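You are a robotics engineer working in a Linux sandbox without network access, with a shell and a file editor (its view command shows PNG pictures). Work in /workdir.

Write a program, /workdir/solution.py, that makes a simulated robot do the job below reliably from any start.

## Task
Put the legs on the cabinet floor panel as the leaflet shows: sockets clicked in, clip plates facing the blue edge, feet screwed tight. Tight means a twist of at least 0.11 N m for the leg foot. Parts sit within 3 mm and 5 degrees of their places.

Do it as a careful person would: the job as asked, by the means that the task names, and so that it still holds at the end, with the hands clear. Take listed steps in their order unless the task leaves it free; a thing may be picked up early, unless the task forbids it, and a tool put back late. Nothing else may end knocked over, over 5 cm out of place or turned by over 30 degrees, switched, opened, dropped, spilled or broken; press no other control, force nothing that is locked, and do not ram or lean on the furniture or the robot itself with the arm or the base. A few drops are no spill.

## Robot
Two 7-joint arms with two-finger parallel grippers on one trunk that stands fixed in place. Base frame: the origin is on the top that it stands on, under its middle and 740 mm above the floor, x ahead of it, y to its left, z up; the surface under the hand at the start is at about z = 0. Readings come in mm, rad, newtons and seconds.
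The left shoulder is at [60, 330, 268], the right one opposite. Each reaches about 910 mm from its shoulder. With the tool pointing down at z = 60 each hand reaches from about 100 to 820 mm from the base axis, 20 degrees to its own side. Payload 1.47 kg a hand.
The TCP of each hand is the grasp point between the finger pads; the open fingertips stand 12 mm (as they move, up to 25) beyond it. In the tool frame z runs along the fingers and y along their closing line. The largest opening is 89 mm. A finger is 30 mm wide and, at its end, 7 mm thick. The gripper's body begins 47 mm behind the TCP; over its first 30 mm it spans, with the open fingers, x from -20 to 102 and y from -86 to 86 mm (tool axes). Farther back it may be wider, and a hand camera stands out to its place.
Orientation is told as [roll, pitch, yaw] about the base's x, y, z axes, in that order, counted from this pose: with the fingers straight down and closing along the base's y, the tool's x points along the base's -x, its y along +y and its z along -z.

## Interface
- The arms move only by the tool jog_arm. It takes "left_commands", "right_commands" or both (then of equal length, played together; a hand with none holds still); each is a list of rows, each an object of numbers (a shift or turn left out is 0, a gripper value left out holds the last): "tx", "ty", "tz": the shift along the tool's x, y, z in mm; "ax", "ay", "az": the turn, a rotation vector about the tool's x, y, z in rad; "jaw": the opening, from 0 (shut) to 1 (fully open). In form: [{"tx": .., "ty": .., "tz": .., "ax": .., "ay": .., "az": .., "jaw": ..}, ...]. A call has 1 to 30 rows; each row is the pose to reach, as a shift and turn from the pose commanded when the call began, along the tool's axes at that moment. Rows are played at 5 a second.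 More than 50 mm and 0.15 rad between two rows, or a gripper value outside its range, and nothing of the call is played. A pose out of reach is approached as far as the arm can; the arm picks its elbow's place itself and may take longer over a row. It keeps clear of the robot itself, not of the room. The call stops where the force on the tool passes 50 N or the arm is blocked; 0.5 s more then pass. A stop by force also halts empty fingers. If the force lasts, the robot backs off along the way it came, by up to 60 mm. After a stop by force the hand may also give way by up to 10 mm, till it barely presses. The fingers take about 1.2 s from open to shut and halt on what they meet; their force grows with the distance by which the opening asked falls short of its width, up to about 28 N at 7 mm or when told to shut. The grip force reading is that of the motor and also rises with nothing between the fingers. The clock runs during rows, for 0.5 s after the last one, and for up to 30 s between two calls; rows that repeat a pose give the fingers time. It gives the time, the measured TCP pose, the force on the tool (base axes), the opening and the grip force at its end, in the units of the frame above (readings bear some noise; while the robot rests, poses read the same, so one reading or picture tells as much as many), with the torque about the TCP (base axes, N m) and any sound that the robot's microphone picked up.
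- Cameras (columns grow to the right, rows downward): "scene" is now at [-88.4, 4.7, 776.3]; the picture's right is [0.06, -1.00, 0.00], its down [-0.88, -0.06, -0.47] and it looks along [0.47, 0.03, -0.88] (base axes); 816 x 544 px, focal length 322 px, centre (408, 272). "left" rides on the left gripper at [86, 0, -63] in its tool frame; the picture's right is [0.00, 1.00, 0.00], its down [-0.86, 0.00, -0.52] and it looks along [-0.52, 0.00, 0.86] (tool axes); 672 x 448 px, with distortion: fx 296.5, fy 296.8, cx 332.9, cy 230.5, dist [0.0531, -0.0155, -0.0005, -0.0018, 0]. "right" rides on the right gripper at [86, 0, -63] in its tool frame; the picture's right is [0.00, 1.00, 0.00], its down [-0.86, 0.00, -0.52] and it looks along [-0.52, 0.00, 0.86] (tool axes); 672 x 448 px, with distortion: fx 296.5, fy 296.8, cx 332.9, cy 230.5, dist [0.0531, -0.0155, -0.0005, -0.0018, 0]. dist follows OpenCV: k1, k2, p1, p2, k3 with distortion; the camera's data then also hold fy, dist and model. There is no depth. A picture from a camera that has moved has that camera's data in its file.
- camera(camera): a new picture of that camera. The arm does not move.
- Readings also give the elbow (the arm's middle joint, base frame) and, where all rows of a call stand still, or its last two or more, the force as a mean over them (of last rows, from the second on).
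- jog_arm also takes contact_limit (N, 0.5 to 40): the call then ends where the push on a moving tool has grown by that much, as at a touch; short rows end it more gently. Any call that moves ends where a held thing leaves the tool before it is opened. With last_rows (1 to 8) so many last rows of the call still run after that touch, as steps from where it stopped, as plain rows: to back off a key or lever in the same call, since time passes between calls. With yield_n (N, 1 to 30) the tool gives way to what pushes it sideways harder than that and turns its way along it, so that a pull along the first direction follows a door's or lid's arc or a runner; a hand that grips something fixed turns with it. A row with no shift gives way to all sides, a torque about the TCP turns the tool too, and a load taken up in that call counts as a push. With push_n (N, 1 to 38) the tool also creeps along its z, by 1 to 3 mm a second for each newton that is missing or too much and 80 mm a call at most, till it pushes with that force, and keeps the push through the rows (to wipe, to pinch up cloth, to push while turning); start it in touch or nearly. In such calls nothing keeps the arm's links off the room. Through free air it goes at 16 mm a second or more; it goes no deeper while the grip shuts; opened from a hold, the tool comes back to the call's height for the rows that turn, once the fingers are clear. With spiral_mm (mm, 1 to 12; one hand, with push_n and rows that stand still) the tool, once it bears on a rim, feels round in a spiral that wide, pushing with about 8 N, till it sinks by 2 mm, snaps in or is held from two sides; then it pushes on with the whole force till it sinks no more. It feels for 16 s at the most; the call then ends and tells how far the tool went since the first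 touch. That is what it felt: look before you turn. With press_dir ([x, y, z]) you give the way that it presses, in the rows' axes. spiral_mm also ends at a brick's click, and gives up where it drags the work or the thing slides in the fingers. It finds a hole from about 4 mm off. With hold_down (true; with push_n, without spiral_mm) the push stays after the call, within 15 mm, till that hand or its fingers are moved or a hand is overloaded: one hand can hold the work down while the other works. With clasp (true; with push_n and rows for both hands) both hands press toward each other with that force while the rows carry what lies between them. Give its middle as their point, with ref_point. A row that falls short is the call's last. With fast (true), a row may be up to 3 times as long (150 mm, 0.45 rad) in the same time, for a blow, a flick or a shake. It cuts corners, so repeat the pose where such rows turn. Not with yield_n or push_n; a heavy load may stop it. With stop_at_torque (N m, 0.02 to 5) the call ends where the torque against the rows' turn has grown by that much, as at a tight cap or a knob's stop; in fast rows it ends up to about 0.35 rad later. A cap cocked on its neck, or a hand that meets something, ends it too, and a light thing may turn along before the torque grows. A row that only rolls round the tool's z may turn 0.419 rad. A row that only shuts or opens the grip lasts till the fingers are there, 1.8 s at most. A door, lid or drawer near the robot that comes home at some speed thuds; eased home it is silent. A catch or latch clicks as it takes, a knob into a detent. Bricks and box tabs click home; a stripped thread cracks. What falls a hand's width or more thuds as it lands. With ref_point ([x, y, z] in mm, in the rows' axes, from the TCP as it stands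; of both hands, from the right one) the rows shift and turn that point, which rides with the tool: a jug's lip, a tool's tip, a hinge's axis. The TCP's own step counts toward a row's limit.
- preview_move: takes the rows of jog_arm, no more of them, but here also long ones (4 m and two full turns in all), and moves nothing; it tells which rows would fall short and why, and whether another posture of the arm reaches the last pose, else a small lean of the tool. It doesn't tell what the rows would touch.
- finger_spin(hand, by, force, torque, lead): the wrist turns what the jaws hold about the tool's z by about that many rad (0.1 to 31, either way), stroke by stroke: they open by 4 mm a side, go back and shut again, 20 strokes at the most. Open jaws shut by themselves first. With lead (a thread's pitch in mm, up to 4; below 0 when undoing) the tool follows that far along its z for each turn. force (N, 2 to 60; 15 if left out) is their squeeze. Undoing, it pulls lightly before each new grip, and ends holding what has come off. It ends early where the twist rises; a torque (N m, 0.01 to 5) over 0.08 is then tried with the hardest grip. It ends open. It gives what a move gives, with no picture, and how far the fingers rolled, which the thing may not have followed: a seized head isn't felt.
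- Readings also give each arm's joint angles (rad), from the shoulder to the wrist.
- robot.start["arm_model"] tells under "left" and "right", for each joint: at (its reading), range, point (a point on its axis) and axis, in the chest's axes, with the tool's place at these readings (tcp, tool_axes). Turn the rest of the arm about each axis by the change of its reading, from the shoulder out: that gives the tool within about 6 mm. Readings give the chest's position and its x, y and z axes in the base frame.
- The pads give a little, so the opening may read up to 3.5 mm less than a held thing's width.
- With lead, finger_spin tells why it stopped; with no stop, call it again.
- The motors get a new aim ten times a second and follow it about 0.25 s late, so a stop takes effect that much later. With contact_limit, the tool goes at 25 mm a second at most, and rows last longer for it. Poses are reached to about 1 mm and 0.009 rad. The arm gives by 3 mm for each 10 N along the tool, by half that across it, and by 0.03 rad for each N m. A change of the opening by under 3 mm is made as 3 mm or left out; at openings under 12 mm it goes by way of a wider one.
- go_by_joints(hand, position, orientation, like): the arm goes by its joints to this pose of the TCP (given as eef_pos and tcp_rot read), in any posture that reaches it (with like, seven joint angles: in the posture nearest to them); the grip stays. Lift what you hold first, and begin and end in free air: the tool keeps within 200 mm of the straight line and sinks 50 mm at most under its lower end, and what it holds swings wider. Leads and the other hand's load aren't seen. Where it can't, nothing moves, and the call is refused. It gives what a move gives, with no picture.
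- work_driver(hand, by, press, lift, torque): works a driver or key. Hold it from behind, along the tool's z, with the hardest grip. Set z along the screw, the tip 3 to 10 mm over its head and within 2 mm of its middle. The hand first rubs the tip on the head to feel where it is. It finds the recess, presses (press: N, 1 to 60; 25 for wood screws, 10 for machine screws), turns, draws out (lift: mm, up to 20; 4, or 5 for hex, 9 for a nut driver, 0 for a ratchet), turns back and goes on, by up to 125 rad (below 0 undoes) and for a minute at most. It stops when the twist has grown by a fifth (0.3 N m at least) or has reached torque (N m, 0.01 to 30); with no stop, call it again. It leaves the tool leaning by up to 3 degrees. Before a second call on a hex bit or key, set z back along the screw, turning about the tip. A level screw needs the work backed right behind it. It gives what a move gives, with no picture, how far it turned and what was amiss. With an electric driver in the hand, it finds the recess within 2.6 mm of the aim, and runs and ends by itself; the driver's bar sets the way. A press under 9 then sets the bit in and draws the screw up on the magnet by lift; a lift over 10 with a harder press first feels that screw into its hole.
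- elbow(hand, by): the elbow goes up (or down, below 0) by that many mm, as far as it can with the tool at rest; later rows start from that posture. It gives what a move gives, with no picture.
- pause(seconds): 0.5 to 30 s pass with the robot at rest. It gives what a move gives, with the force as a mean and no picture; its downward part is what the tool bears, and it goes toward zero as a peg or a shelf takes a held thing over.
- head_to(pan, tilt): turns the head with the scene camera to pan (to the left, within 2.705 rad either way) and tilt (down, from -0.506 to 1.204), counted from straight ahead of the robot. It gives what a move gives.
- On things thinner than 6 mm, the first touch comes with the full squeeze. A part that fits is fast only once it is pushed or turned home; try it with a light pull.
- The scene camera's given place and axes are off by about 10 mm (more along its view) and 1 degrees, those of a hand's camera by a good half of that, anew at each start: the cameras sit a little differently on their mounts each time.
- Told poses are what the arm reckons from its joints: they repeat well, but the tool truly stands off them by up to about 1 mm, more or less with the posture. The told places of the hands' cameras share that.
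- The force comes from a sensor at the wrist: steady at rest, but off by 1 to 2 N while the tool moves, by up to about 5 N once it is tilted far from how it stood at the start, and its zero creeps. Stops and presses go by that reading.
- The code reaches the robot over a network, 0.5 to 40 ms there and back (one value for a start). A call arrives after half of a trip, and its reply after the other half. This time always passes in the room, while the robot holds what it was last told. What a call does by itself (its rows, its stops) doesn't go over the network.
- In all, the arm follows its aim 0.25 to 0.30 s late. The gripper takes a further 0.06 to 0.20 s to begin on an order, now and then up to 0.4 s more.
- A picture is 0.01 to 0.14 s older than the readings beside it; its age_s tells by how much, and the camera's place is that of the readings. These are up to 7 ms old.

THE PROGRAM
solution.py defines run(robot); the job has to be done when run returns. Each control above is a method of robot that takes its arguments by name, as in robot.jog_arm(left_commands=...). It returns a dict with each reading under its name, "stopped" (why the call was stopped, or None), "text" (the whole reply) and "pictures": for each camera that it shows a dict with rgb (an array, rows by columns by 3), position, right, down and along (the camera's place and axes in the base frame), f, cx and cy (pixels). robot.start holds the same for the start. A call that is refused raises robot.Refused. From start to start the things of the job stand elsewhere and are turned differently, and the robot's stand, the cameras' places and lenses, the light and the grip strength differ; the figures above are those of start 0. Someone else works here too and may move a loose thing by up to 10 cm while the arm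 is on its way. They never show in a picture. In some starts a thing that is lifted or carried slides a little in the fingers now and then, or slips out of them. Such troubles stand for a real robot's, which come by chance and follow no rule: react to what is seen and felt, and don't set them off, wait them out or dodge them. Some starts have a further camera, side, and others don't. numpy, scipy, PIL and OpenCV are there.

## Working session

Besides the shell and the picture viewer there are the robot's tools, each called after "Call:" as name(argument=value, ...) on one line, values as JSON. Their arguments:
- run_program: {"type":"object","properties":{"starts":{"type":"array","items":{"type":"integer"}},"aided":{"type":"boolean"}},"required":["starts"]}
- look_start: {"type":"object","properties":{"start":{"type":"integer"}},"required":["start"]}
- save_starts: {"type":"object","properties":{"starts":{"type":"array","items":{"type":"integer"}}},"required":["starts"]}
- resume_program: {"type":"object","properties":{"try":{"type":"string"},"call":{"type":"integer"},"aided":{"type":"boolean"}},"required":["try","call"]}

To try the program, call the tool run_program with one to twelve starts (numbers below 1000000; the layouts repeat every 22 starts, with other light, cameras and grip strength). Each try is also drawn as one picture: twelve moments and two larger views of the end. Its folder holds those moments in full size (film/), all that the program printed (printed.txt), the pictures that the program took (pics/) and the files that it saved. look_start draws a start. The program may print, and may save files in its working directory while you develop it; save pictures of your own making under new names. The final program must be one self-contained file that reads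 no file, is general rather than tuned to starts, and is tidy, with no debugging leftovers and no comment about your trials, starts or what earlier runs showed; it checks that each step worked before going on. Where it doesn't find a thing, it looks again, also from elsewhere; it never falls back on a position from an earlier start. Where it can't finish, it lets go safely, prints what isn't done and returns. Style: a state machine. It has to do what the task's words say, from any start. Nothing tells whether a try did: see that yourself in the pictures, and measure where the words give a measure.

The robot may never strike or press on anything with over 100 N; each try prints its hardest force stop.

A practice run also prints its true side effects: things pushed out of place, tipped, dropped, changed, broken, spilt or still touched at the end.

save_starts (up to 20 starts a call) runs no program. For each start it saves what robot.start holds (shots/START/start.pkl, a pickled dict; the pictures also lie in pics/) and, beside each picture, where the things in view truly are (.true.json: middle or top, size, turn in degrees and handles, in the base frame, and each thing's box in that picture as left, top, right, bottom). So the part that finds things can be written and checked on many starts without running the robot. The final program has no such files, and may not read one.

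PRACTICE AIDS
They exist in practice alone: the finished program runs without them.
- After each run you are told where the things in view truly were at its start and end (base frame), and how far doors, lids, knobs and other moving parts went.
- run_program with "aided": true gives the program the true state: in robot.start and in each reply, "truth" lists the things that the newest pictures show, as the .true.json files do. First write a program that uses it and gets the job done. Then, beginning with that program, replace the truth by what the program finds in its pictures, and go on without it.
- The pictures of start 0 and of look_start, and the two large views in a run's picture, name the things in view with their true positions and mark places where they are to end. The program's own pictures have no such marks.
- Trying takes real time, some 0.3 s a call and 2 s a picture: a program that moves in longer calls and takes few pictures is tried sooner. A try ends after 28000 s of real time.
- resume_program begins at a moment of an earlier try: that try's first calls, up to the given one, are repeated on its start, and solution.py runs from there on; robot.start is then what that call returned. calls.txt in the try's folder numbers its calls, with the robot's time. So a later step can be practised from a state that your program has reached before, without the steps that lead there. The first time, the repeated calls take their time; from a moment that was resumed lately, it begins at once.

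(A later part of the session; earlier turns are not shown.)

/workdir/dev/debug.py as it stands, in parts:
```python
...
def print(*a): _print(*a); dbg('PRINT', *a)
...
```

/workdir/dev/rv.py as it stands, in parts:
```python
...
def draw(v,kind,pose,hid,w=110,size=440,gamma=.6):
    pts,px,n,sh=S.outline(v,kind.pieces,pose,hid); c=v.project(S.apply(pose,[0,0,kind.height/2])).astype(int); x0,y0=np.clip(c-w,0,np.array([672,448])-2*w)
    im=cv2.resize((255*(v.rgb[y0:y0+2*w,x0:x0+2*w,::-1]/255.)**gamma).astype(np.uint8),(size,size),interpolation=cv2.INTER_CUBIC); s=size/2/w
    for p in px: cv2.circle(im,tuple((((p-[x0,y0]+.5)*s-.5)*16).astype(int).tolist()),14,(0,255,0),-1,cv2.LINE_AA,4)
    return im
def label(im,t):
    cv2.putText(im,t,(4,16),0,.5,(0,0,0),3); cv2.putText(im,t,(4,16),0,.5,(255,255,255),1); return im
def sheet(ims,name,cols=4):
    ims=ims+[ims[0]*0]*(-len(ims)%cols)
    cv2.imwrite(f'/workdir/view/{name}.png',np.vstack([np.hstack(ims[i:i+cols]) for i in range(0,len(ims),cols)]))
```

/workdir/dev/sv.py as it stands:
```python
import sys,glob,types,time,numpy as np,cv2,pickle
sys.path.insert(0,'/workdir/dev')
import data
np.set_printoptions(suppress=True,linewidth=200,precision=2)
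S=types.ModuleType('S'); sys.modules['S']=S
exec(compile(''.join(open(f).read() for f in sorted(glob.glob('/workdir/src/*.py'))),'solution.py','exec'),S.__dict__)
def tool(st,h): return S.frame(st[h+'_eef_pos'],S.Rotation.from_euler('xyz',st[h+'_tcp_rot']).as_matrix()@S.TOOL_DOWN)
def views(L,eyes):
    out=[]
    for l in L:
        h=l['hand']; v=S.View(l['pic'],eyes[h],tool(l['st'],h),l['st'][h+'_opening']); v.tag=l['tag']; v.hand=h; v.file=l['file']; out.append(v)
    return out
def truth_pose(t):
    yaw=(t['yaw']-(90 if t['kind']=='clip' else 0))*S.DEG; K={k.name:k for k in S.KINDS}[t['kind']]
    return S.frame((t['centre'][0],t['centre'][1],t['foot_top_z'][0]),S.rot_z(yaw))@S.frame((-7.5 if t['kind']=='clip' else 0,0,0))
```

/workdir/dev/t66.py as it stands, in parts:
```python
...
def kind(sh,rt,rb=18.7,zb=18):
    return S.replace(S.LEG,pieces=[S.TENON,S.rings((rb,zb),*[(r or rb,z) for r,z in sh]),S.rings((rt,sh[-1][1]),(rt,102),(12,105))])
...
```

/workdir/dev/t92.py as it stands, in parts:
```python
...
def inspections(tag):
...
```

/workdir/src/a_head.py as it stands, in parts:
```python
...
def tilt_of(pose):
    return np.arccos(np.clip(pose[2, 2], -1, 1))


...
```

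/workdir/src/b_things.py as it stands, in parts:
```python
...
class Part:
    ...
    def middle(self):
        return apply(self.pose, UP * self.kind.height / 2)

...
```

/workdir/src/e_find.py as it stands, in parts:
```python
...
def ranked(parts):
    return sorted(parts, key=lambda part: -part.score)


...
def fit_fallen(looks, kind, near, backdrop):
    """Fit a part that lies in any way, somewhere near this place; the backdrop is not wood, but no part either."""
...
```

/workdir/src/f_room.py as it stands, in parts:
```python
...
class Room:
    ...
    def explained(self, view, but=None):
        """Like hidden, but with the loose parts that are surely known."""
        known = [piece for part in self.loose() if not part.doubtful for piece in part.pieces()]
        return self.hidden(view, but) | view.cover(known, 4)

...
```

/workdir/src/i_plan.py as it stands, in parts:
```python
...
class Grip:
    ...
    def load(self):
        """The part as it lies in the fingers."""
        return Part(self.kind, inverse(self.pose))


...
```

```bash
cd /workdir; cat src/e_find.py src/g_body.py
```

```text
# ------------------------------------------------------------------------------- finding parts

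def outline(view, pieces, pose, hidden):
    """Points on the silhouette of these pieces, with their pixels and outward normals."""
    points, normals, hulls = [], [], []
    for piece in pieces:
        pixels = view.project(apply(pose, piece))
        order = cv2.convexHull(pixels.astype(np.float32), returnPoints=False)[:, 0]
        sides = np.roll(pixels[order], -1, 0) - pixels[order]
        outward = unit(sides[:, ::-1] * (1, -1))
        hulls.append((outward, (outward * pixels[order]).sum(1)))
        lengths = np.r_[0, np.cumsum(np.linalg.norm(sides, axis=1))]
        at = np.interp(np.arange(1, lengths[-1], max(2.5, lengths[-1] / 150)), lengths, np.arange(len(lengths)))
        side, share = at.astype(int), (at % 1)[:, None]
        points.append(piece[order[side]] * (1 - share) + piece[np.roll(order, -1)[side]] * share)
        normals.append(outward[side])
    points, normals = np.vstack(points), np.vstack(normals)
    pixels = view.project(apply(pose, points))
    free = np.all([((pixels + normals * step) @ outward.T - levels).max(1) > 0
                   for outward, levels in hulls for step in (0.5, 2.5)], 0)
    shown = free & view.shows(pixels, hidden)
    return points[shown], pixels[shown], normals[shown], shown.sum() / max(free.sum(), 1)


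def match_outline(view, hidden, kind, pose, reach):
    """Points of the outline, their normals, how far along those an edge was found and how sharp it is."""
    points, pixels, normals, shown = outline(view, kind.pieces, pose, hidden)
    offsets, rise = view.find_edges(view.warm + kind.darkness * view.bright, pixels, normals, reach)
    return points, normals, (pixels * normals).sum(1) + offsets, rise, shown


def fit_part(looks, kind, pose, pivot, spread, reaches=(8, 5, 3, 2.5)):
    """Move a pose till the part's outline lies on edges; the score is high where it does, with no wood inside.

    A look is a view with the mask of what is hidden in it. The pose shifts and turns in the pivot
    frame; spread tells how far it may be off along each of the six freedoms."""
    spread, values, local = np.array(spread, float), np.zeros(6), inverse(pivot) @ pose

    def moved(v):
        return pivot @ frame(v[:3] * spread[:3], turn(v[3:] * spread[3:])) @ local

    def misses(v):
        at = moved(v)
        return np.concatenate([(view.project(apply(at, points)) * normals).sum(1) - found
                               for (view, _), (points, normals, found, _, _) in zip(looks, matches)])

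    for reach in reaches:
        matches = [match_outline(view, hidden, kind, moved(values), reach) for view, hidden in looks]
        rise, shown = np.concatenate([match[3] for match in matches]), np.mean([match[4] for match in matches])
        if len(rise) < 12:
            return Part(kind, pose, 0.0, shown, np.inf)
        strength, miss = ramp(rise, 0.02, max(0.05, 0.6 * np.median(rise))), misses(values)
        slopes = np.stack([(misses(values + 0.01 * step) - miss) / 0.01 for step in np.eye(6)], 1)
        change = np.zeros(6)
        for scale in reach * np.array([1, 0.5, 0.25, 0.2, 0.2]):
            weight = 0.5 * strength / (1 + ((miss + slopes @ change) / scale) ** 2)
            change = -np.linalg.solve((slopes.T * weight) @ slopes + np.eye(6), slopes.T @ (weight * miss) + values)
        values = values + change
    pose, agreement = moved(values), np.mean(strength * ramp(-np.abs(misses(values)), -1.6, -0.8))
    not_wood = np.mean([mean_at(view, 1 - view.wood, apply(pose, kind.inner), view.fingers) for view, _ in looks])
    return Part(kind, pose, agreement * not_wood * ramp(shown, 0.1, 0.25), shown,
                np.linalg.norm(pose[:3, 3] - looks[0][0].centre) / max(shown, 0.05))


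def ranked(parts):
    return sorted(parts, key=lambda part: -part.score)


def mean_at(view, image, points, hidden):
    """The image's mean at these sets of points; it shrinks where few of a set are shown."""
    pixels = view.project(points)
    shown = view.shows(pixels, hidden)
    return (sample(image, pixels) * shown).sum(-1) / np.maximum(shown.sum(-1), 0.35 * shown.shape[-1])


def right_tone(view, kind, marks, hidden):
    return ramp(mean_at(view, view.dark if kind.darkness > 0 else view.light, marks, hidden), 0.4, 0.8)


def likeness(view, kind, places, axes, hidden):
    """How well the colours agree with a part of this kind at each of these places."""
    not_wood = mean_at(view, 1 - view.wood, places[:, None] + kind.inner @ axes.T, hidden)
    return not_wood * right_tone(view, kind, places[:, None] + kind.marks @ axes.T, hidden)


def propose(view, kind, spots, hidden):
    """Poses, standing on some of these spots, at which the colours agree with the kind."""
    if kind is CLIP:
        spots = spots[mean_at(view, view.light, spots[:, None] + circle(22, 19, 12), hidden) > 0.4]
        spots = spots[mean_at(view, view.light, spots[:, None] + circle(5, 10, 5), hidden) < 0.4]
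        yaws = np.arange(0, 360, 10) * DEG
    else:
        spots = spots[mean_at(view, 1 - view.wood, spots[:, None] + kind.inner[::7], hidden) > 0.6]
        yaws = [0.0]
    if not len(spots):
        return []
    scores = np.stack([likeness(view, kind, spots, rot_z(yaw), hidden) for yaw in yaws], 1)
    best, poses = scores.max(1), []
    while best.max() > (0.5 if kind is CLIP else 0.7) and len(poses) < 12:
        index = best.argmax()
        near = np.linalg.norm(spots - spots[index], axis=1) < 18
        poses.append(frame(spots[near & (best > best[index] - 0.02)].mean(0), rot_z(yaws[scores[index].argmax()])))
        best[near] = 0
    return poses


def fit_resting(view, kind, pose, hidden):
    """Fit a part that rests on the table or the panel; a standing leg may lean on something."""
    looks, upright = [(view, hidden)], stands(pose)
    twist = 0 if upright and kind in (SOCKET, FOOT) else 0.3
    fit = fit_part(looks, kind, pose, frame(apply(pose, UP * kind.height / 2)), (8, 8, 0, 0, 0, twist))
    if kind is LEG and upright and fit.score < 0.6:
        leaning = fit_part(looks, kind, pose, pose, (8, 8, 0, 0.05, 0.05, twist))
        if leaning.score > fit.score + 0.15:
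            at_grip = apply(leaning.pose, UP * (LEG.tips + 12))
            return replace(leaning, pose=frame((*at_grip[:2], pose[2, 3]), rot_z(yaw_of(leaning.pose))))
    return fit


def find_parts(view, spots, hidden):
    """The parts that this view shows standing on any of the spots."""
    guesses = [fit_resting(view, kind, pose, hidden) for kind in KINDS for pose in propose(view, kind, spots, hidden)]
    for part in guesses:
        tone = right_tone(view, part.kind, apply(part.pose, part.kind.marks), hidden)
        part.score *= tone * ramp(part.shown, 0.2, 0.45)
    parts, taken = [], np.zeros(hidden.shape, np.uint8)
    for part in ranked(guesses):
        cover = view.cover(part.pieces())
        if part.score > 0.5 and (cover & taken).sum() < 0.5 * cover.sum():
            parts.append(part)
            taken |= cover
    return parts


def square_yaw(view, pose, hidden):
    """The pose of a socket, turned so that its axes run along the sides of its square hole."""
    patch = block(np.arange(9, 17.1, 0.5), np.linspace(-9, 9, 13), (SOCKET.height,))
    pixels = view.project(np.stack([apply(pose, patch @ rot_z(yaw).T) for yaw in np.arange(360) * DEG]))
    shade = np.log(sample(view.bright, pixels) + 0.05).reshape(360, -1, 13)
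    shown = view.shows(pixels, hidden).reshape(360, -1, 13)
    steps = (np.diff(shade, axis=1) * shown[:, 1:] * shown[:, :-1]).mean(2)
    score = (steps ** 2).sum(1).reshape(4, 90).sum(0)
    near = score.argmax() + np.arange(-10, 11)
    weight = np.clip(score[near % 90] - 0.85 * score.max(), 0, None) + 1e-9
    return pose @ frame(axes=rot_z(weight @ near / weight.sum() * DEG))


def find_lumps(looks, spots):
    """Places among the spots on which all the looks that show them agree that something lies."""
    points, votes, seen = spots + UP * 15, 0, 0
    for view, hidden in looks:
        pixels = view.project(points)
        shown = view.shows(pixels, hidden) & (np.linalg.norm(points - view.centre, axis=1) < 1.9 * view.centre[2])
        votes, seen = votes + shown * (1 - sample(view.wood, pixels)), seen + shown
    filled, lumps = spots[(votes > 0.8 * seen) & (seen > 1)][:3000], []
    while len(filled):
        apart = np.linalg.norm(filled[:, None, :2] - filled[:, :2], axis=-1)
        core = apart[(apart < 25).sum(1).argmax()]
        if (core < 25).sum() < 22:
            break
        lump = filled[core < 25].mean(0)
        for _ in range(3):
            lump = filled[np.linalg.norm(filled - lump, axis=1) < 55].mean(0)
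        lumps.append(lump)
        filled = filled[(np.linalg.norm(filled - lump, axis=1) > 55) & (core > 25)]
    return lumps


def fit_fallen(looks, kind, near, backdrop):
    """Fit a part that lies in any way, somewhere near this place; the backdrop is not wood, but no part either."""
    discount = 0.15 if kind is CLIP else 0.6
    images = [(view, np.where(hidden, 0.7, 1 - view.wood - discount * view.light * view.cover(backdrop, 6)))
              for view, hidden in looks]
    images = [(view, cv2.GaussianBlur(image, (0, 0), 3)) for view, image in images]
    spots = block(np.arange(-42, 43, 7), np.arange(-42, 43, 7), (0, PANEL_TOP / 2, PANEL_TOP)) + (*near[:2], 0)

    def guess(axes):
        pose = kind.resting(axes, np.zeros(3))
        points = spots[:, None] + apply(pose, kind.corners[::len(kind.corners) // 40])
        scores = np.mean([sample(image, view.project(points), 0.7).mean(-1) for view, image in images], 0)
        return Part(kind, shifted(pose, spots[scores.argmax()]), scores.max())

    def fit(part, reaches, spin=0):
        pose = part.pose @ frame(axes=rot_z(spin * DEG))
        return fit_part(looks, kind, pose, frame(part.middle()), (10, 10, 8, 0.2, 0.2, 0.2), reaches)

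    rough = []
    for lie in kind.falls:
        yaws = np.arange(0, 360 if kind is CLIP or abs(lie[2, 2]) < 0.99 else 1, 20) * DEG
        rough += [fit(part, (14, 8, 5)) for part in ranked(guess(rot_z(yaw) @ lie) for yaw in yaws)[:10]]
    return ranked(fit(part, (8, 5, 3, 2.5), spin) for part in ranked(rough)[:4]
                  for spin in ((0, 30, 60) if kind is LEG else (0,)))[0]


# -------------------------------------------------------------------------- the arms' geometry

MIRROR = {"left": np.array([-1.0, 1, -1, 1, -1, 1, -1]), "right": np.ones(7)}
OUTWARD = {"left": 1, "right": -1}
JOINT_LOW = np.array([-2.9, -1.2, -2.9, 0.15, -2.9, -0.5, -2.9])
JOINT_HIGH = np.array([2.9, 1.9, 2.9, 3.14, 2.9, 2.9, 2.9])
UPPER_ARM, FOREARM, WRIST = np.array([[52.5, 0, 293], [-77.5, 0, 342.5], [-76, 0, 246.8]])
STRETCHED = np.arctan2(UPPER_ARM[0], UPPER_ARM[2]) - np.arctan2(FOREARM[0], FOREARM[2])   # the elbow's angle
SWINGS, BRANCHES = np.tile(np.arange(-46, 47) * DEG, 2), np.repeat([1, -1], 93)          # the postures tried
FULL_OPENING = 89.0
FLANGE_TURN = np.diag([-1.0, -1.0, 1.0])


def link_axes(hand, joints):
    """Axes of the shoulder, the upper arm, the forearm, the wrist and the tool."""
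    q = joints * MIRROR[hand]
    upper = rot_z(q[0]) @ rot_y(q[1]) @ rot_z(q[2])
    fore = upper @ rot_y(q[3])
    wrist = fore @ rot_z(q[4]) @ rot_y(q[5])
    return rot_z(q[0]), upper, fore, wrist, wrist @ rot_z(q[6]) @ FLANGE_TURN


def tool_pose(hand, joints):
    _, upper, fore, wrist, tool = link_axes(hand, joints)
    return frame(SHOULDER[hand] + upper @ UPPER_ARM + fore @ FOREARM + wrist @ WRIST, tool)


@np.errstate(invalid="ignore", divide="ignore")
def posture(hand, pose):
    """The joint angles with the least twist of the arm that reach the pose, or None."""
    flange = pose[:3, :3] @ FLANGE_TURN
    reach = flange.T @ (pose[:3, 3] - SHOULDER[hand])
    a, b = np.linalg.norm(UPPER_ARM), np.linalg.norm(FOREARM)
    q7 = wrap(np.pi - heading(reach) + SWINGS)
    x, y, z = (rot_z(q7) @ reach - WRIST).T
    q4 = STRETCHED + np.arccos((x * x + y * y + z * z - a * a - b * b) / (2 * a * b))
    span = (rot_y(-q4) @ UPPER_ARM + FOREARM).T
    q6 = wrap(BRANCHES * np.arccos(span[2] / np.hypot(x, z)) - np.arctan2(x, z))
    q5 = wrap(heading(span) - np.arctan2(y, x * np.cos(q6) + z * np.sin(q6)))
    upper = flange @ rot_z(-q7) @ rot_y(-q6) @ rot_z(-q5) @ rot_y(-q4)
    # With the upper arm upright, the first joint takes over the turn of the third.
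    q3 = np.where(upper[:, 2, 2] > 0.9998, 0, np.arctan(-upper[:, 2, 1] / upper[:, 2, 0]))
    shoulder = upper @ rot_z(-q3)
    q1, q2 = np.arctan2(-shoulder[:, 0, 1], shoulder[:, 1, 1]), np.arctan2(-shoulder[:, 2, 0], shoulder[:, 2, 2])
    joints = np.c_[q1, q2, q3, q4, q5, q6, q7]
    allowed = ((joints > JOINT_LOW) & (joints < JOINT_HIGH)).all(1)
    twist = np.where(allowed, q3 ** 2 + q5 ** 2 + (30 * shoulder[:, 2, 1]) ** 2, np.inf)
    return joints[twist.argmin()] * MIRROR[hand] if twist.min() < 0.8 else None


def balls(centres, radius):
    return np.c_[centres, np.full(len(centres), radius)]


@cache
def hand_balls(opening):
    """Balls (x, y, z, radius) that fill the gripper, in the tool frame; the bulky parts have some slack."""
    pad, tip = opening / 2, finger_reach(opening)
    sides = np.array([-1, 1])
    elbow = np.array([46 + 0.35 * opening, tip - 73 - 0.08 * opening])
    link = np.linspace((pad + 9, tip - 44), elbow, 4)
    return np.vstack([balls(block((-11.5, -4, 4, 11.5), sides * (pad + 3.5), (tip - 3.5,)), 3.6),
                      balls(block((-9, 0, 9), sides * (pad + 7), tip - np.array([15, 25, 35])), 7.5),
                      *[balls(block((-7, 7), sides * y, (z,)), 12) for y, z in link],
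                      balls(block((0,), (-40, -14, 14, 40), (-72,)), 26),
                      balls(block((0,), (-25, 25), (-105, -130)), 37),
                      balls(block((0,), (0,), (-165, -200, -235)), 46),
                      balls([[94, 0, -80], [66, 0, -104], [-40, 0, -100]], 28)])


def arm_balls(hand, joints):
    """Balls that fill the arm: first the column and the shoulder (6), then the upper arm (4), then the rest."""
    shoulder, upper, fore, wrist, _ = link_axes(hand, joints)
    root = SHOULDER[hand]
    elbow = root + upper @ UPPER_ARM
    knee, end = elbow + fore @ (FOREARM * (1, 0, 0.2)), elbow + fore @ FOREARM
    inner = root - 62 * OUTWARD[hand] * shoulder[:, 1]
    outward = OUTWARD[hand] * np.array([[-20.0], [20], [60]])
    return np.vstack([balls(np.linspace(root + (13, 0, -213), root, 5), 62), balls([inner], 66),
                      balls(np.linspace(inner, elbow, 6)[1:5], 55), balls(elbow + outward * fore[:, 1], 55),
                      balls(np.linspace(knee, end, 5)[:4], 52), balls(end + 0.7 * outward * wrist[:, 1], 50)])


def placed(pose, spheres):
    return np.c_[apply(pose, spheres[:, :3]), spheres[:, 3]]


def ball_gap(first, second):
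    return (np.linalg.norm(first[:, None, :3] - second[:, :3], axis=-1) - first[:, 3:] - second[:, 3]).min()


def tool_axes(camera_heading, lean=0.0):
    """Fingers down with the camera toward this heading; a lean above 0 tips the camera's side down."""
    return rot_z(camera_heading + np.pi) @ TOOL_DOWN @ rot_y(-lean)


def station(hand, outward, radius, height, lean=0.0):
    """A pose at this heading and distance from the arm's foot, with the camera on the far side."""
    angle = outward * OUTWARD[hand]
    return frame(SHOULDER[hand] * (1, 1, 0) + rot_z(angle) @ (radius, 0, height), tool_axes(angle, lean))


def parking(hand):
    return station(hand, 30 * DEG, 270, 350)


def lookout(hand, outward, radius=330):
    """A pose from which the camera looks straight down."""
    return station(hand, outward, radius, 400, -28 * DEG)


@cache
def parked_balls(hand):
    pose = parking(hand)
    return np.vstack([arm_balls(hand, posture(hand, pose)), placed(pose, hand_balls(FULL_OPENING))])
```

```bash
cd /workdir; cat src/h_arm.py
```

```text
# ------------------------------------------------------------------------------ moving an arm

ROWS_PER_CALL = 18
WAY_MARGIN = 30.0    # the room that a way should have
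FLIGHT_GAP = 10.0    # the room that a way by the joints must have
LEAST_GAP = 1.0      # the room that a straight way must have
ROBOT_SLACK = 14.0   # further room between the parts of the robot
LIFTS = ((25, 0), (55, 0), (110, 0), (170, 0), (240, 0), (40, 90), (130, 90))   # up, and out to the open
OPEN_SPOT = np.array([400.0, 0, 0])
GIVE = 0.25          # mm for each N that the hand pushes with, a little less than it truly gives


class Setback(Exception):
    """A step did not go as planned."""


@dataclass(eq=False)
class Stop:
    """A pose on a route, with its joint angles and what it costs to come by it."""
    pose: np.ndarray
    joints: np.ndarray
    cost: float = 0.0


@cache
def detours(hand):
    """The stops that a route may take in between: none, or one high above the table."""
    poses = [station(hand, outward * DEG, radius, height)
             for outward in (30, -10, -50, -85) for radius in (280, 420, 560) for height in (240, 360)]
    return [[]] + [[Stop(pose, posture(hand, pose))] for pose in poses if posture(hand, pose) is not None]


def toward_open(pose, distance):
    return shifted(pose, distance * unit((OPEN_SPOT - pose[:3, 3]) * (1, 1, 0)))


def way_cost(gaps, least):
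    """What the lack of room on a way costs."""
    return np.where(gaps < least, np.inf, np.maximum(WAY_MARGIN - gaps, 0) / 3).sum()


class Arm:
    """One arm with its gripper, its camera and what it holds."""

    def __init__(self, robot, hand, readings):
        self.robot, self.hand, self.readings = robot, hand, readings
        self.eye = Eye()
        self.room = None
        self.load = None           # the part in the fingers, with its pose in the tool frame
        self.width = 0.0           # the opening with which it was gripped
        self.zero = np.zeros(6)    # force and torque as they read with the hand free
        self.sounds = ""           # what was heard since the hand was last free
        self.barred = []           # poses that the arm failed to reach

    # Readings

    def read(self, name):
        return np.array(self.readings[f"{self.hand}_{name}"], float)

    def pose(self):
        return frame(self.read("eef_pos"), Rotation.from_euler("xyz", self.read("tcp_rot")).as_matrix() @ TOOL_DOWN)

    def opening(self):
        return float(self.read("opening"))

    def wrench(self):
        return np.r_[self.read("contact_force"), self.read("ft_torque")] - self.zero

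    def tare(self):
        self.zero, self.sounds = self.zero + self.wrench(), ""

    def holds(self):
        return self.load is not None and self.opening() > self.width - 7

    def distance(self, pose):
        return flat_distance(pose[:3, 3], SHOULDER[self.hand])

    def look(self):
        picture = self.robot.camera(camera=self.hand)["pictures"][self.hand]
        return View(picture, self.eye, self.pose(), self.opening())

    # Plain moves

    def call(self, control, **arguments):
        """Use one of the robot's controls; tells why the robot stopped, if it did."""
        try:
            reply = getattr(self.robot, control)(**arguments)
        except self.robot.Refused as refusal:
            raise Setback(f"{control} was refused: {refusal}") from None
        self.readings.update(reply)
        self.sounds += str(reply.get("heard") or "")
        if self.load and not self.holds():
            raise Setback(f"the {self.load.kind.name} slipped out of the fingers")
        return reply["stopped"]

    def play(self, rows, **options):
        return self.call("jog_arm", **{f"{self.hand}_commands": rows}, **options)

    def rows_to(self, poses):
        steps = [inverse(self.pose()) @ pose for pose in poses]
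        return [row(step[:3, 3], turn_vector(step[:3, :3])) for step in steps]

    def reaches(self, poses):
        """Whether the robot itself finds that it can go through the poses."""
        reply = self.robot.preview_move(**{f"{self.hand}_commands": self.rows_to(poses)})
        return "fall short" not in reply["text"]

    def follow(self, poses, **options):
        """Go through the poses; tells why the robot stopped, if it did."""
        for first in range(0, len(poses), ROWS_PER_CALL):
            batch = line(self.pose(), poses[first], 48, 0.14) + poses[first + 1:first + ROWS_PER_CALL]
            stopped = self.play(self.rows_to(batch), **options)
            if stopped:
                return stopped
        return None

    def bar(self, pose):
        if row_count(pose, parking(self.hand)) > 1:
            self.barred.append(pose)

    def make_sure(self, poses):
        """Give up the first of these poses unless the robot can go through them all."""
        if not self.reaches(poses):
            self.bar(poses[0])
            raise Setback(f"the {self.hand} arm would fall short")

    def arrive(self, goal, stopped):
        if stopped or row_count(self.pose(), goal) > 0.35:
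            self.bar(goal)
            raise Setback(f"the {self.hand} arm did not arrive: {stopped or 'it fell short'}")

    def go(self, poses):
        """Go through the poses; a hand that sinks goes slowly and stops at a touch."""
        sinks = poses[-1][2, 3] < self.pose()[2, 3] - 8
        self.arrive(poses[-1], self.follow(poses, **({"contact_limit": 8} if sinks else {})))

    def move(self, pose, step=25):
        self.go(line(self.pose(), pose, step))

    def fly(self, pose):
        """Go by the joints, through free air, and end in the plain posture."""
        angles = Rotation.from_matrix(pose[:3, :3] @ TOOL_DOWN).as_euler("xyz")
        try:
            stopped = self.call("go_by_joints", hand=self.hand, position=pose[:3, 3].tolist(),
                                orientation=angles.tolist(), like=posture(self.hand, pose).tolist())
        except Setback:
            if not self.load or self.holds():
                self.bar(pose)
            raise
        self.arrive(pose, stopped)

    def grip(self, opening):
        self.play([{"jaw": float(np.clip(opening / FULL_OPENING, 0, 1))}])

    def release(self, room=12):
        self.load = None
        self.grip(self.opening() + room)

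    # Fine moves: the arm's aim moves in whole millimetres, so these count from the aim, not from the reading

    def nudge(self, offsets, **options):
        return self.play([row(offset @ self.pose()[:3, :3]) for offset in offsets], **options)

    def align(self, point, goal):
        """Bring a point of the tool over the goal."""
        for _ in range(3):
            step = np.round(goal - apply(self.pose(), point)) * (1, 1, 0)
            if not step.any():
                break
            self.nudge([step, step])

    def feel(self, offset, step, limit):
        """Shift slowly by the offset; tells whether the hand met something."""
        count = int(np.ceil(np.linalg.norm(offset) / step))
        for rows in np.array_split(np.ones(count), int(np.ceil(count / 30))):
            if self.nudge(np.outer(rows.cumsum(), offset / count), contact_limit=limit):
                return True
        return False

    def lower(self, level, limit):
        """Lower the TCP to this level, past any rubbing, or till the hand bears on something."""
        for _ in range(8):
            depth = self.pose()[2, 3] - level
            if depth < 1 or not self.feel(-UP * depth, 1, limit):
                break
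            self.nudge([-UP * min(1 + limit / 2, 3)] * 3)
            if self.wrench()[2] > 2.5:
                break

    def twist(self, point):
        """The torque that holds the hand back from turning clockwise about the upright through a point of the tool."""
        return self.wrench()[5] - np.cross(self.pose()[:3, :3] @ point / 1000, self.wrench()[:3])[2]

    def wind(self, poses, point, torque):
        """Turn through the poses; once that goes heavily, go on in small steps till the twist has this size."""
        for first in range(0, len(poses), ROWS_PER_CALL):
            stopped = self.follow(poses[first:first + ROWS_PER_CALL], stop_at_torque=torque)
            if stopped or self.twist(point) > torque / 2:
                for _ in range(24):
                    if self.twist(point) < torque:
                        self.play([row((0, 0, 0), -0.5 * DEG * UP @ self.pose()[:3, :3])] * 2, ref_point=point.tolist())
                break

    def unload(self):
        """Rise till the hand hardly pushes down."""
        for _ in range(5):
            if self.wrench()[2] < 4:
                break
            self.nudge([UP * GIVE * self.wrench()[2]] * 2)

    def withdraw(self):
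        """Rise, or else back out; if no way leads on from there, come upright toward the open."""
        rise = np.clip(240 - self.pose()[2, 3], 0, 90)
        up, out = (line(self.pose(), goal, 15) for goal in (shifted(self.pose(), UP * rise), backed(self.pose(), rise)))
        self.follow(up if self.reaches(up) else out)
        if not self.way_to(parking(self.hand)):
            place = self.pose()[:3, 3]
            upright = frame((*place[:2], max(place[2] + 30, 240)), tool_axes(yaw_of(self.pose())))
            ways = [line(self.pose(), toward_open(upright, distance), 15) for distance in (90, 0)]
            self.follow(max(ways, key=lambda way: min(self.hand_gaps(way, self.opening(), (), self.load).min(), 5)),
                        contact_limit=8)

    # Planning

    def hand_gaps(self, poses, opening, skip=(), load=None, floor=0.0):
        """For each pose, the room around the gripper and its load."""
        spheres = hand_balls(opening)
        if load:
            spheres = np.vstack([spheres, balls(apply(load.pose, np.vstack(load.kind.pieces)[::5]), 0)])
        points = np.stack([apply(pose, spheres[:, :3]) for pose in poses])
        return (np.minimum(self.room.gaps(points, skip), points[..., 2] - floor) - spheres[:, 3]).min(1)

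    def gaps(self, poses, opening, skip=(), load=None, postures=None, floor=0.0):
        """The room around the arm at each pose of a way, the other arm being parked; none if it cannot go that way."""
        postures = postures or [posture(self.hand, pose) for pose in poses]
        if (any(joints is None for joints in postures) or np.abs(np.diff(postures, axis=0)).max(initial=0) > 2
                or any(row_count(pose, barred) < 0.7 for pose in poses for barred in self.barred)):
            return np.full(len(poses), -np.inf)
        other = parked_balls(HANDS[1 - HANDS.index(self.hand)])
        arms = np.stack([arm_balls(self.hand, joints) for joints in postures])
        hands = [placed(pose, hand_balls(opening)) for pose in poses]
        robot = [min(ball_gap(np.vstack([hand, arm]), other), ball_gap(hand, arm[:10]))
                 for arm, hand in zip(arms, hands)]
        return np.min([self.hand_gaps(poses, opening, skip, load, floor), np.array(robot) - ROBOT_SLACK,
                       (self.room.gaps(arms[:, 9:, :3]) - arms[:, 9:, 3]).min(1)], 0)

    def flight_cost(self, start, goal, opening, load):
        """What the way by the joints costs, from one set of joint angles to another."""
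        count = int(1.5 * row_count(tool_pose(self.hand, start), tool_pose(self.hand, goal))) + 3
        postures = list(np.linspace(start, goal, count))
        poses = [tool_pose(self.hand, joints) for joints in postures]
        return way_cost(self.gaps(poses, opening, (), load, postures, self.room.canopy()), FLIGHT_GAP)

    def exits(self, pose, joints, opening, load):
        """The stops on straight ways from a pose at which a flight can begin or end."""
        stops = [Stop(pose, joints, 0.0)]
        least = min(LEAST_GAP, self.gaps([pose], opening, (), load, [joints])[0] - 1)
        for up, out in LIFTS:
            stop = toward_open(shifted(pose, UP * up), out)
            cost = row_count(pose, stop) + way_cost(self.gaps(line(pose, stop, 30), opening, (), load), least)
            stops.append(Stop(stop, posture(self.hand, stop), cost))
        return [stop for stop in stops if stop.cost < np.inf
                and self.gaps([stop.pose], opening, (), load, [stop.joints], self.room.canopy())[0] >= FLIGHT_GAP]

    def route(self, start, goal, opening, load=None, joints=None):
        """A short and roomy way to the goal, or None: the pose to rise to first, and the poses to fly to."""
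        ends = [(start, posture(self.hand, start) if joints is None else joints), (goal, posture(self.hand, goal))]
        if any(end[1] is None for end in ends):
            return None
        ups, downs = (self.exits(*end, opening, load) for end in ends)
        ways = [[up, *middle, down] for up in ups for down in downs for middle in detours(self.hand)]
        lengths = [sum(3 + stop.cost for stop in way) + sum(row_count(a.pose, b.pose) for a, b in zip(way, way[1:]))
                   for way in ways]
        known, best = {}, (np.inf, None)
        for index in np.argsort(lengths):
            cost, way = lengths[index], ways[index]
            for a, b in zip(way, way[1:]):
                if cost < best[0] and (a, b) not in known:
                    known[a, b] = self.flight_cost(a.joints, b.joints, opening, load)
                cost += known.get((a, b), 0)
            if cost < best[0]:
                best = (cost, [stop.pose for stop in way])
        return best[1]

    def way_to(self, goal):
        """The route from where the arm is."""
        return self.route(self.pose(), goal, self.opening(), self.load, self.read("joint angles"))

    def travel(self, goal):
        """Go to the goal: straight if it is near, else up, across by the joints, and down."""
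        near = row_count(self.pose(), goal) < 2.5
        if not (near and self.gaps(line(self.pose(), goal, 15), self.opening(), load=self.load).min() > FLIGHT_GAP):
            for _ in range(3):
                stops = self.way_to(goal)
                if stops is None:
                    self.bar(goal)
                    raise Setback(f"the {self.hand} arm has no free way")
                if row_count(self.pose(), stops[0]) < 0.1:
                    break
                self.move(stops[0])
            for pose in stops[1:]:
                self.fly(pose)
        if row_count(self.pose(), goal) > 0.1:
            self.move(goal)
```

```bash
cd /workdir; cat dev/t92.py; cat dev/rv.py; cat dev/debug.py; cat dev/x41.py; ls *.pkl dev/*.pkl /tmp/*.pkl 2>/dev/null; ls runs 2>/dev/null | tail -30; ls
```

```text
"""All inspections of the given runs: best fit of each kind."""
from rv import *
from collections import Counter
def inspections(tag):
    T=Try(tag); L=open(T.d+'/debug.txt').read().split('\n'); seen=Counter()
    for i,l in enumerate(L):
        if not l.startswith('== inspect'): continue
        ns=[]
        for x in L[i+1:]:
            if x.startswith('=='): break
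            if x.endswith(' look'): ns.append(int(x.split()[0]))
        if not ns: continue
        import ast
        lo=ast.literal_eval(L[i-1][8:]); q=[p for p in lo if '?' in p]; room=T.room(ns[0])
        for p in room.loose(): p.doubtful=any(abs(p.pose[0,3]-z[1])+abs(p.pose[1,3]-z[2])<2 for z in q)
        th=[p for p in room.loose() if p.doubtful][0]; key=tuple((th.middle()[:2]//60).tolist()); seen[key]+=1
        if seen[key]<=3: yield T,ns,room,th
if __name__=='__main__':
    out=[]
    for tag in sys.argv[2:]:
        for T,ns,room,th in inspections(tag):
            looks=[(v,room.explained(v,th)) for v in map(T.view,ns)]
            F=[S.fit_fallen(looks,k,th.middle(),room.standing) for k in S.KINDS]; f=F[2]
            nw=[np.mean([S.mean_at(v,1-v.wood,S.apply(f.pose,S.CLIP_TOP-(0,0,d)),v.fingers) for v,_ in looks]) for d in (0,9,18)]
            print(tag,ns[0],th.middle()[:2].round(),[round(float(x.score),2) for x in F],'clip',f.middle().round(),'t%.0f'%(S.tilt_of(f.pose)/S.DEG),np.round(nw,2),flush=True)
            out.append((tag,ns,[(x.score,x.pose) for x in F],nw))
    pickle.dump(out,open(sys.argv[1],'wb'))
"""Rebuild the views of a try from views.pkl and pics/."""
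from sv import *
K={k.name:k for k in S.KINDS}
def run_dir(tag): return glob.glob(f'/workdir/runs/{tag}')[0]
class Try:
    def __init__(s,tag):
        s.d=run_dir(tag); s.log=pickle.load(open(s.d+'/views.pkl','rb'))
        fs=[f for f in sorted(glob.glob(s.d+'/pics/*.png'),key=lambda f:int(f.split('/')[-1].split('_')[0])) if '/000_' not in f and 'scene' not in f]
        assert len(fs)==len(s.log),(len(fs),len(s.log))
        for f,l in zip(fs,s.log): l['file']=f
        s.by={l['n']:l for l in s.log}
    def view(s,n,final=False):
        l=s.by[n]; m=[x for x in s.log if x['hand']==l['hand']][-1] if final else l
        v=S.View(data.loadpic(l['file']),S.Eye(m['mount'].copy(),m['gain'].copy()),l['tool'],l['opening']); v.l=l; return v
    def room(s,n):
        l=s.by[n]; r=S.Room.__new__(S.Room); r.panel=l['panel']; r.standing=l['standing']; r.rim=l['rim']
        r.parts=[S.Part(K[p[0]],p[1],p[3],1,300,p[2]) for p in l['parts']]
        spots=S.Grid((350,0),900,4).points.reshape(-1,3); r.spots=spots[r.beyond_rim(spots)<-12]; r.spots[:,2]=r.level(r.spots)
        board=S.apply(r.panel,S.block((-140,140),(-200,200),(0,19))); r.fixed=[S.Solid(c) for c in r.standing+[board]]
        return r
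def draw(v,kind,pose,hid,w=110,size=440,gamma=.6):
    pts,px,n,sh=S.outline(v,kind.pieces,pose,hid); c=v.project(S.apply(pose,[0,0,kind.height/2])).astype(int); x0,y0=np.clip(c-w,0,np.array([672,448])-2*w)
    im=cv2.resize((255*(v.rgb[y0:y0+2*w,x0:x0+2*w,::-1]/255.)**gamma).astype(np.uint8),(size,size),interpolation=cv2.INTER_CUBIC); s=size/2/w
    for p in px: cv2.circle(im,tuple((((p-[x0,y0]+.5)*s-.5)*16).astype(int).tolist()),14,(0,255,0),-1,cv2.LINE_AA,4)
    return im
def label(im,t):
    cv2.putText(im,t,(4,16),0,.5,(0,0,0),3); cv2.putText(im,t,(4,16),0,.5,(255,255,255),1); return im
def sheet(ims,name,cols=4):
    ims=ims+[ims[0]*0]*(-len(ims)%cols)
    cv2.imwrite(f'/workdir/view/{name}.png',np.vstack([np.hstack(ims[i:i+cols]) for i in range(0,len(ims),cols)]))


# ---- dev only
import pickle, time, traceback
LOG = []
TRUTH = {}
def _r(a, n=1): return np.round(np.asarray(a, float), n).tolist()
def _p(pose): return f"{_r(pose[:3,3])} {_r(turn_vector(pose[:3,:3])/DEG)}"
def _held(pose): 
    R = pose[:3,:3]; return f"{_r(pose[:3,3],2)} ax{_r(R[:2,2]/DEG)} yaw{np.arctan2(R[1,0],R[0,0])/DEG:.1f}"
_print = print
_file = open('debug.txt', 'w')
def dbg(*a): _print(*a, file=_file, flush=True)
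def print(*a): _print(*a); dbg('PRINT', *a)
def _wrap(cls, name, after=None, before=None):
    f = getattr(cls, name)
    def g(self, *a, **k):
        if before: before(self, *a, **k)
        r = f(self, *a, **k)
        if after: after(self, r, *a, **k)
        return r
    g.__name__ = name
    setattr(cls, name, g)
_n = [0]
_real_call = Arm.call
def _call(self, control, **k):
    _n[0] += 1
    self.readings['heard'] = None
    try: return _real_call(self, control, **k)
    finally:
        r = self.readings
        opts = {a: b for a, b in k.items() if not a.endswith('commands') and a not in ('hand', 'position', 'orientation', 'like', 'ref_point', 'press_dir')}
        rows = k.get(self.hand + '_commands')
        dbg(f"   {_n[0]} t{r['t']:.0f} {self.hand[0]} {control[:3]}{len(rows) if rows else ''} {' '.join(f'{a[:4]}{b}' for a, b in opts.items())} {_s(self.read('eef_pos'))} {_s(self.read('tcp_rot')/DEG)} F{_s(self.wrench()[:3])} T{_s(self.wrench()[3:],2)} op{self.opening()}", (r.get('stopped') or '')[:110], r.get('heard') or '')
def _s(a, n=1): return '[' + ' '.join(f'{x:.{n}f}' for x in a) + ']'
Arm.call = _call
def _look(self, v):
    _n[0] += 1
    LOG.append(dict(n=_n[0], hand=self.hand, tool=v.tool, opening=v.opening, mount=self.eye.mount.copy(), gain=self.eye.gain.copy(), state=CUR[0],
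                    load=self.load and (self.load.kind.name, self.load.pose.copy()), panel=self.room and self.room.panel,
                    parts=self.room and [(p.kind.name, p.pose.copy(), p.hole, p.score) for p in self.room.parts], standing=self.room and self.room.standing, rim=self.room and self.room.rim))
    dbg(f"   {_n[0]} look")
_wrap(Arm, 'look', _look)
CUR = ['']
def _state(name):
    def before(self):
        CUR[0] = name
        dbg(f"== {name} cpu{time.process_time():.0f}", *( (self.arm.hand, self.part.kind.name, _r(self.part.pose[:3,3]), 'hole', self.hole, f'lean {self.grip.lean/DEG:.0f} room {self.grip.room:.0f} op {self.grip.opening}') if name == 'pick' else ()))
        if name == 'recover' and self.arm: dbg('  joints', self.arm.hand, _r(self.arm.read('joint angles'), 3))
        if name == 'choose': dbg('  loose', [(p.kind.name[0], *_r(p.pose[:2,3], 0), round(float(p.score), 1), *(['?'] * bool(p.doubtful)), *([f't{tilt_of(p.pose)/DEG:.0f}'] * (not stands(p.pose)))) for p in self.room.loose()])
    _wrap(Job, name, before=before)
for _name in 'survey calibrate_closely choose search inspect pick put_down aim insert click screw let_go check recover finish start_thread trim regrip shove review'.split(): _state(_name)
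_ml = Job.measure_load
def _measure_load(self, view):
    before = self.arm.load.pose.copy(); _ml(self, view)
    dbg(f"  load {self.arm.load.kind.name} s{self.arm.load.score:.2f} in tool {_held(self.arm.load.pose)} moved {_p(inverse(before) @ self.arm.load.pose)}")
Job.measure_load = _measure_load
_wrap(Job, 'measure_fitted', lambda self, r, view, motion, part: dbg(f"  fitted {part.kind.name} {part.hole} s{r.score:.2f} off {_p(inverse(motion @ part.pose) @ r.pose)}"))
_rp = refit_panel
def refit_panel(view, panel, near, hidden):
    r = _rp(view, panel, near, hidden); dbg('  panel', _r(apply(r @ inverse(panel), near) - near, 2), round(wrap(yaw_of(r) - yaw_of(panel)) / DEG, 2)); return r
_run = run
def run(robot):
    try: _run(robot)
    except Exception: print(traceback.format_exc())
    finally: pickle.dump(LOG, open('views.pkl', 'wb'))

_rng = [None]; _plan = {}; _carries = Counter()
_fly = Arm.fly
def fly(self, pose):
    if self.load and CUR[0] == 'aim':
        if _rng[0] is None:
            _rng[0] = np.random.default_rng(int(abs(self.robot.start['left_eef_pos'][0] * 10) + self.room.panel[0, 3] * 1000))
            for kind in KINDS: _plan[kind] = _rng[0].integers(kind.count)
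        kind = self.load.kind
        if _plan[kind] == len([p for p in self.room.parts if p.kind is kind and p.done]):
            _plan[kind] = -1
            a, b = self.read('joint angles'), posture(self.hand, pose)
            mid = tool_pose(self.hand, a + (b - a) * min(1, _rng[0].uniform(0.3, 1.2)))
            _fly(self, mid if posture(self.hand, mid) is not None else pose)
            dbg('PRINT injected drop', kind.name, _r(self.pose()[:3, 3]))
            d = _rng[0].uniform(-8, 8, 3) * (1, 1, 0)
            self.play([dict(row(d * k), jaw=(self.width + 14) / 89) for k in (1, 2, 3)])
            self.play([row((0, 0, 0))] * 3)
            self.grip(0)
    _fly(self, pose)
Arm.fly = fly
/tmp/ia.pkl
/tmp/ib.pkl
dev/cal.pkl
dev/prevF.pkl
dev/tags.pkl
dev/world.pkl
034_start116
035_start116
036_start114
036_start116
036_start117
036_start121
037_start133
037_start134
037_start137
037_start138
037_start139
037_start143
037_start144
037_start145
037_start146
037_start147
037_start148
037_start150
038_start144
038_start145
038_start154
038_start157
038_start162
038_start163
038_start164
038_start165
038_start171
038_start173
038_start174
038_start175
__pycache__
build.sh
dev
pics
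runs
shots
solution.py
src
src_v26
src_v28
src_v29
src_v32
start0
view
```

```bash
cd /workdir; python3 -c "
import pickle,numpy as np
for f in ('/tmp/ia.pkl','/tmp/ib.pkl'):
    for tag,ns,F,nw in pickle.load(open(f,'rb')):
        s=[round(float(x[0]),2) for x in F]
        if max(s)<0.62: print(tag,ns[0],s,F[2][1][:3,3].round(),np.round(nw,2))
"; cat dev/st.sh dev/ln.sh; dev/st.sh 038_start157 1 400 | tail -50 | cut -c1-260
```

```text
036_start116 251 [0.24, 0.53, 0.21, 0.14] [502. 232.   6.] [0.99 0.95 0.83]
037_start145 184 [0.61, 0.18, 0.22, 0.48] [433. -73.  42.] [0.96 0.99 0.94]
037_start145 344 [0.23, 0.59, 0.12, 0.18] [ 323. -133.   43.] [0.87 0.83 0.66]
038_start145 596 [0.41, 0.42, 0.48, 0.32] [ 233. -107.   43.] [0.92 0.96 0.73]
038_start154 566 [0.2, 0.21, 0.22, 0.15] [  91. -365.   29.] [0.99 1.   0.99]
038_start157 344 [0.16, 0.22, 0.3, 0.15] [722. 363.  44.] [1. 1. 1.]
038_start157 401 [0.22, 0.36, 0.36, 0.13] [721. 333.  33.] [1. 1. 1.]
038_start157 569 [0.23, 0.16, 0.22, 0.14] [721. 363.  35.] [0.91 0.98 0.96]
038_start164 619 [0.22, 0.11, 0.57, 0.19] [351.  74.  43.] [0.81 0.94 0.91]
038_start164 702 [0.2, 0.1, 0.6, 0.18] [351.  74.  43.] [0.84 0.95 0.9 ]
038_start164 718 [0.16, 0.1, 0.58, 0.16] [351.  74.  43.] [0.81 0.96 0.9 ]
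038_start164 769 [0.22, 0.11, 0.56, 0.2] [351.  74.  43.] [0.8  0.93 0.93]
038_start173 531 [0.36, 0.2, 0.17, 0.21] [289. -82.  35.] [0.94 0.92 0.86]
038_start173 608 [0.38, 0.18, 0.23, 0.21] [289. -82.  33.] [0.86 0.77 0.66]
038_start173 641 [0.4, 0.23, 0.57, 0.24] [326. -61.  20.] [1.   0.81 0.72]
038_start174 524 [0.13, 0.16, 0.34, 0.09] [296.  18.  53.] [0.74 0.7  0.34]
038_start174 557 [0.12, 0.13, 0.38, 0.08] [296.  18.  53.] [0.73 0.66 0.35]
038_start174 590 [0.11, 0.13, 0.24, 0.1] [296.  18.  53.] [0.56 0.73 0.48]
#!/bin/sh
# states of a try from a line on: st.sh tag first count
grep -n "^==\|PRINT" /workdir/runs/$1/debug.txt | awk -F: -v a=$2 '$1>=a' | head -${3:-40} | sed -e 's/ cpu[0-9]*//' -e 's/== //' -e 's/PRINT Setback//' | cut -c1-100 | tr '\n' '|'; echo
#!/bin/sh
sed -n "$2,$3p" /workdir/runs/$1/debug.txt | grep -v " look$" | sed -e 's/ T\[[^]]*\]//' -e 's/^ *//' -e 's/: the force on the tool changed.*/ touch/' | cut -c1-${4:-150}
1:survey|26:calibrate_closely|47:choose|49:pick right socket [526.9, -188.2, 0.0] hole 1 lean 0 room 17 op 60|62:aim|69:insert|73:click|78:let_go|84:check|88:choose|92:pick left socket [492.1, 571.4, 0.0] hole 0 lean 0 room 17 op 60|105:aim|108:PRINT injected 
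```

```bash
cd /workdir/dev; cat > t93.py <<'EOF'
from t92 import *
tag=sys.argv[1]; want=[int(x) for x in sys.argv[2:]]
ims=[]
for T,ns,room,th in inspections(tag):
    if ns[0] not in want: continue
    looks=[(v,room.explained(v,th)) for v in map(T.view,ns)]
    F=S.ranked([S.fit_fallen(looks,k,th.middle(),room.standing) for k in S.KINDS]); f=F[0]
    print(ns,th.middle().round(),[(x.kind.name,round(x.score,2),x.middle().round(),round(S.tilt_of(x.pose)/S.DEG)) for x in F])
    for (v,h),n in zip(looks,ns): ims.append(label(draw(v,f.kind,f.pose,h,w=150,size=400),f'{n} {f.kind.name}'))
sheet(ims,'a',3)
EOF
python3 t93.py 038_start157 344 401 569; cat ../runs/038_start157/printed.txt | tail; ls ../runs/038_start157
```

```text
[344, 349] [687. 342.  18.] [('clip', np.float64(0.3), array([732., 363.,  45.]), 82), ('leg', np.float64(0.22), array([717., 346.,   6.]), 122), ('socket', np.float64(0.16), array([731., 353.,  24.]), 157), ('foot', np.float64(0.15), array([724., 355.,  23.]), 89)]
[401, 405] [688. 341.  18.] [('clip', np.float64(0.36), array([731., 333.,  35.]), 77), ('leg', np.float64(0.36), array([705., 345.,  17.]), 97), ('socket', np.float64(0.22), array([723., 359.,  22.]), 95), ('foot', np.float64(0.13), array([724., 357.,  24.]), 89)]
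[569, 574] [686. 341.  18.] [('socket', np.float64(0.23), array([726., 352.,  19.]), 61), ('clip', np.float64(0.22), array([726., 363.,  44.]), 31), ('leg', np.float64(0.16), array([723., 371.,  31.]), 108), ('foot', np.float64(0.14), array([722., 353.,  21.]), 81)]
Setback: the socket slipped out of the fingers
Setback: the leg slipped out of the fingers
Setback: the leg slipped out of the fingers
Setback: the leg slipped out of the fingers
Not done: leg 4, clip 1, clip 2, foot 1, foot 2, foot 3, foot 4
calls.txt
debug.txt
film
film.png
pics
printed.txt
solution.py
views.pkl
```

View /workdir/view/a.png

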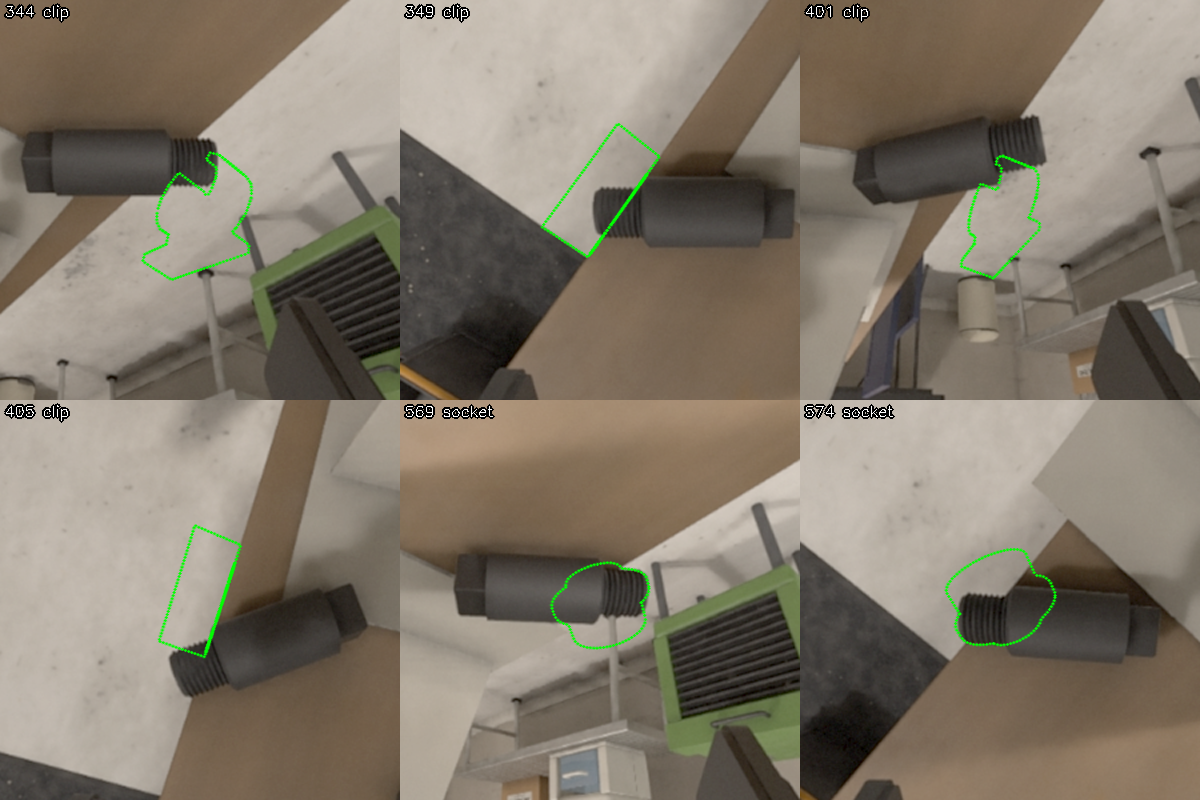

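```bash
cd /workdir/dev; python3 t93.py 038_start173 531 608 641
```

```text
[531, 535, 539] [326. -61.  29.] [('socket', np.float64(0.36), array([281., -69.,  27.]), 106), ('foot', np.float64(0.21), array([282., -73.,  29.]), 100), ('leg', np.float64(0.2), array([301., -69.,  30.]), 97), ('clip', np.float64(0.17), array([285., -72.,  37.]), 78)]
[608, 611, 615] [327. -61.  29.] [('socket', np.float64(0.38), array([283., -67.,  28.]), 118), ('clip', np.float64(0.23), array([286., -73.,  35.]), 82), ('foot', np.float64(0.21), array([282., -69.,  33.]), 168), ('leg', np.float64(0.18), array([301., -66.,  32.]), 94)]
[641, 644, 648] [327. -61.  29.] [('clip', np.float64(0.57), array([326., -61.,  30.]), 1), ('socket', np.float64(0.4), array([282., -70.,  22.]), 141), ('foot', np.float64(0.24), array([287., -72.,  27.]), 57), ('leg', np.float64(0.23), array([292., -68.,  24.]), 115)]
```

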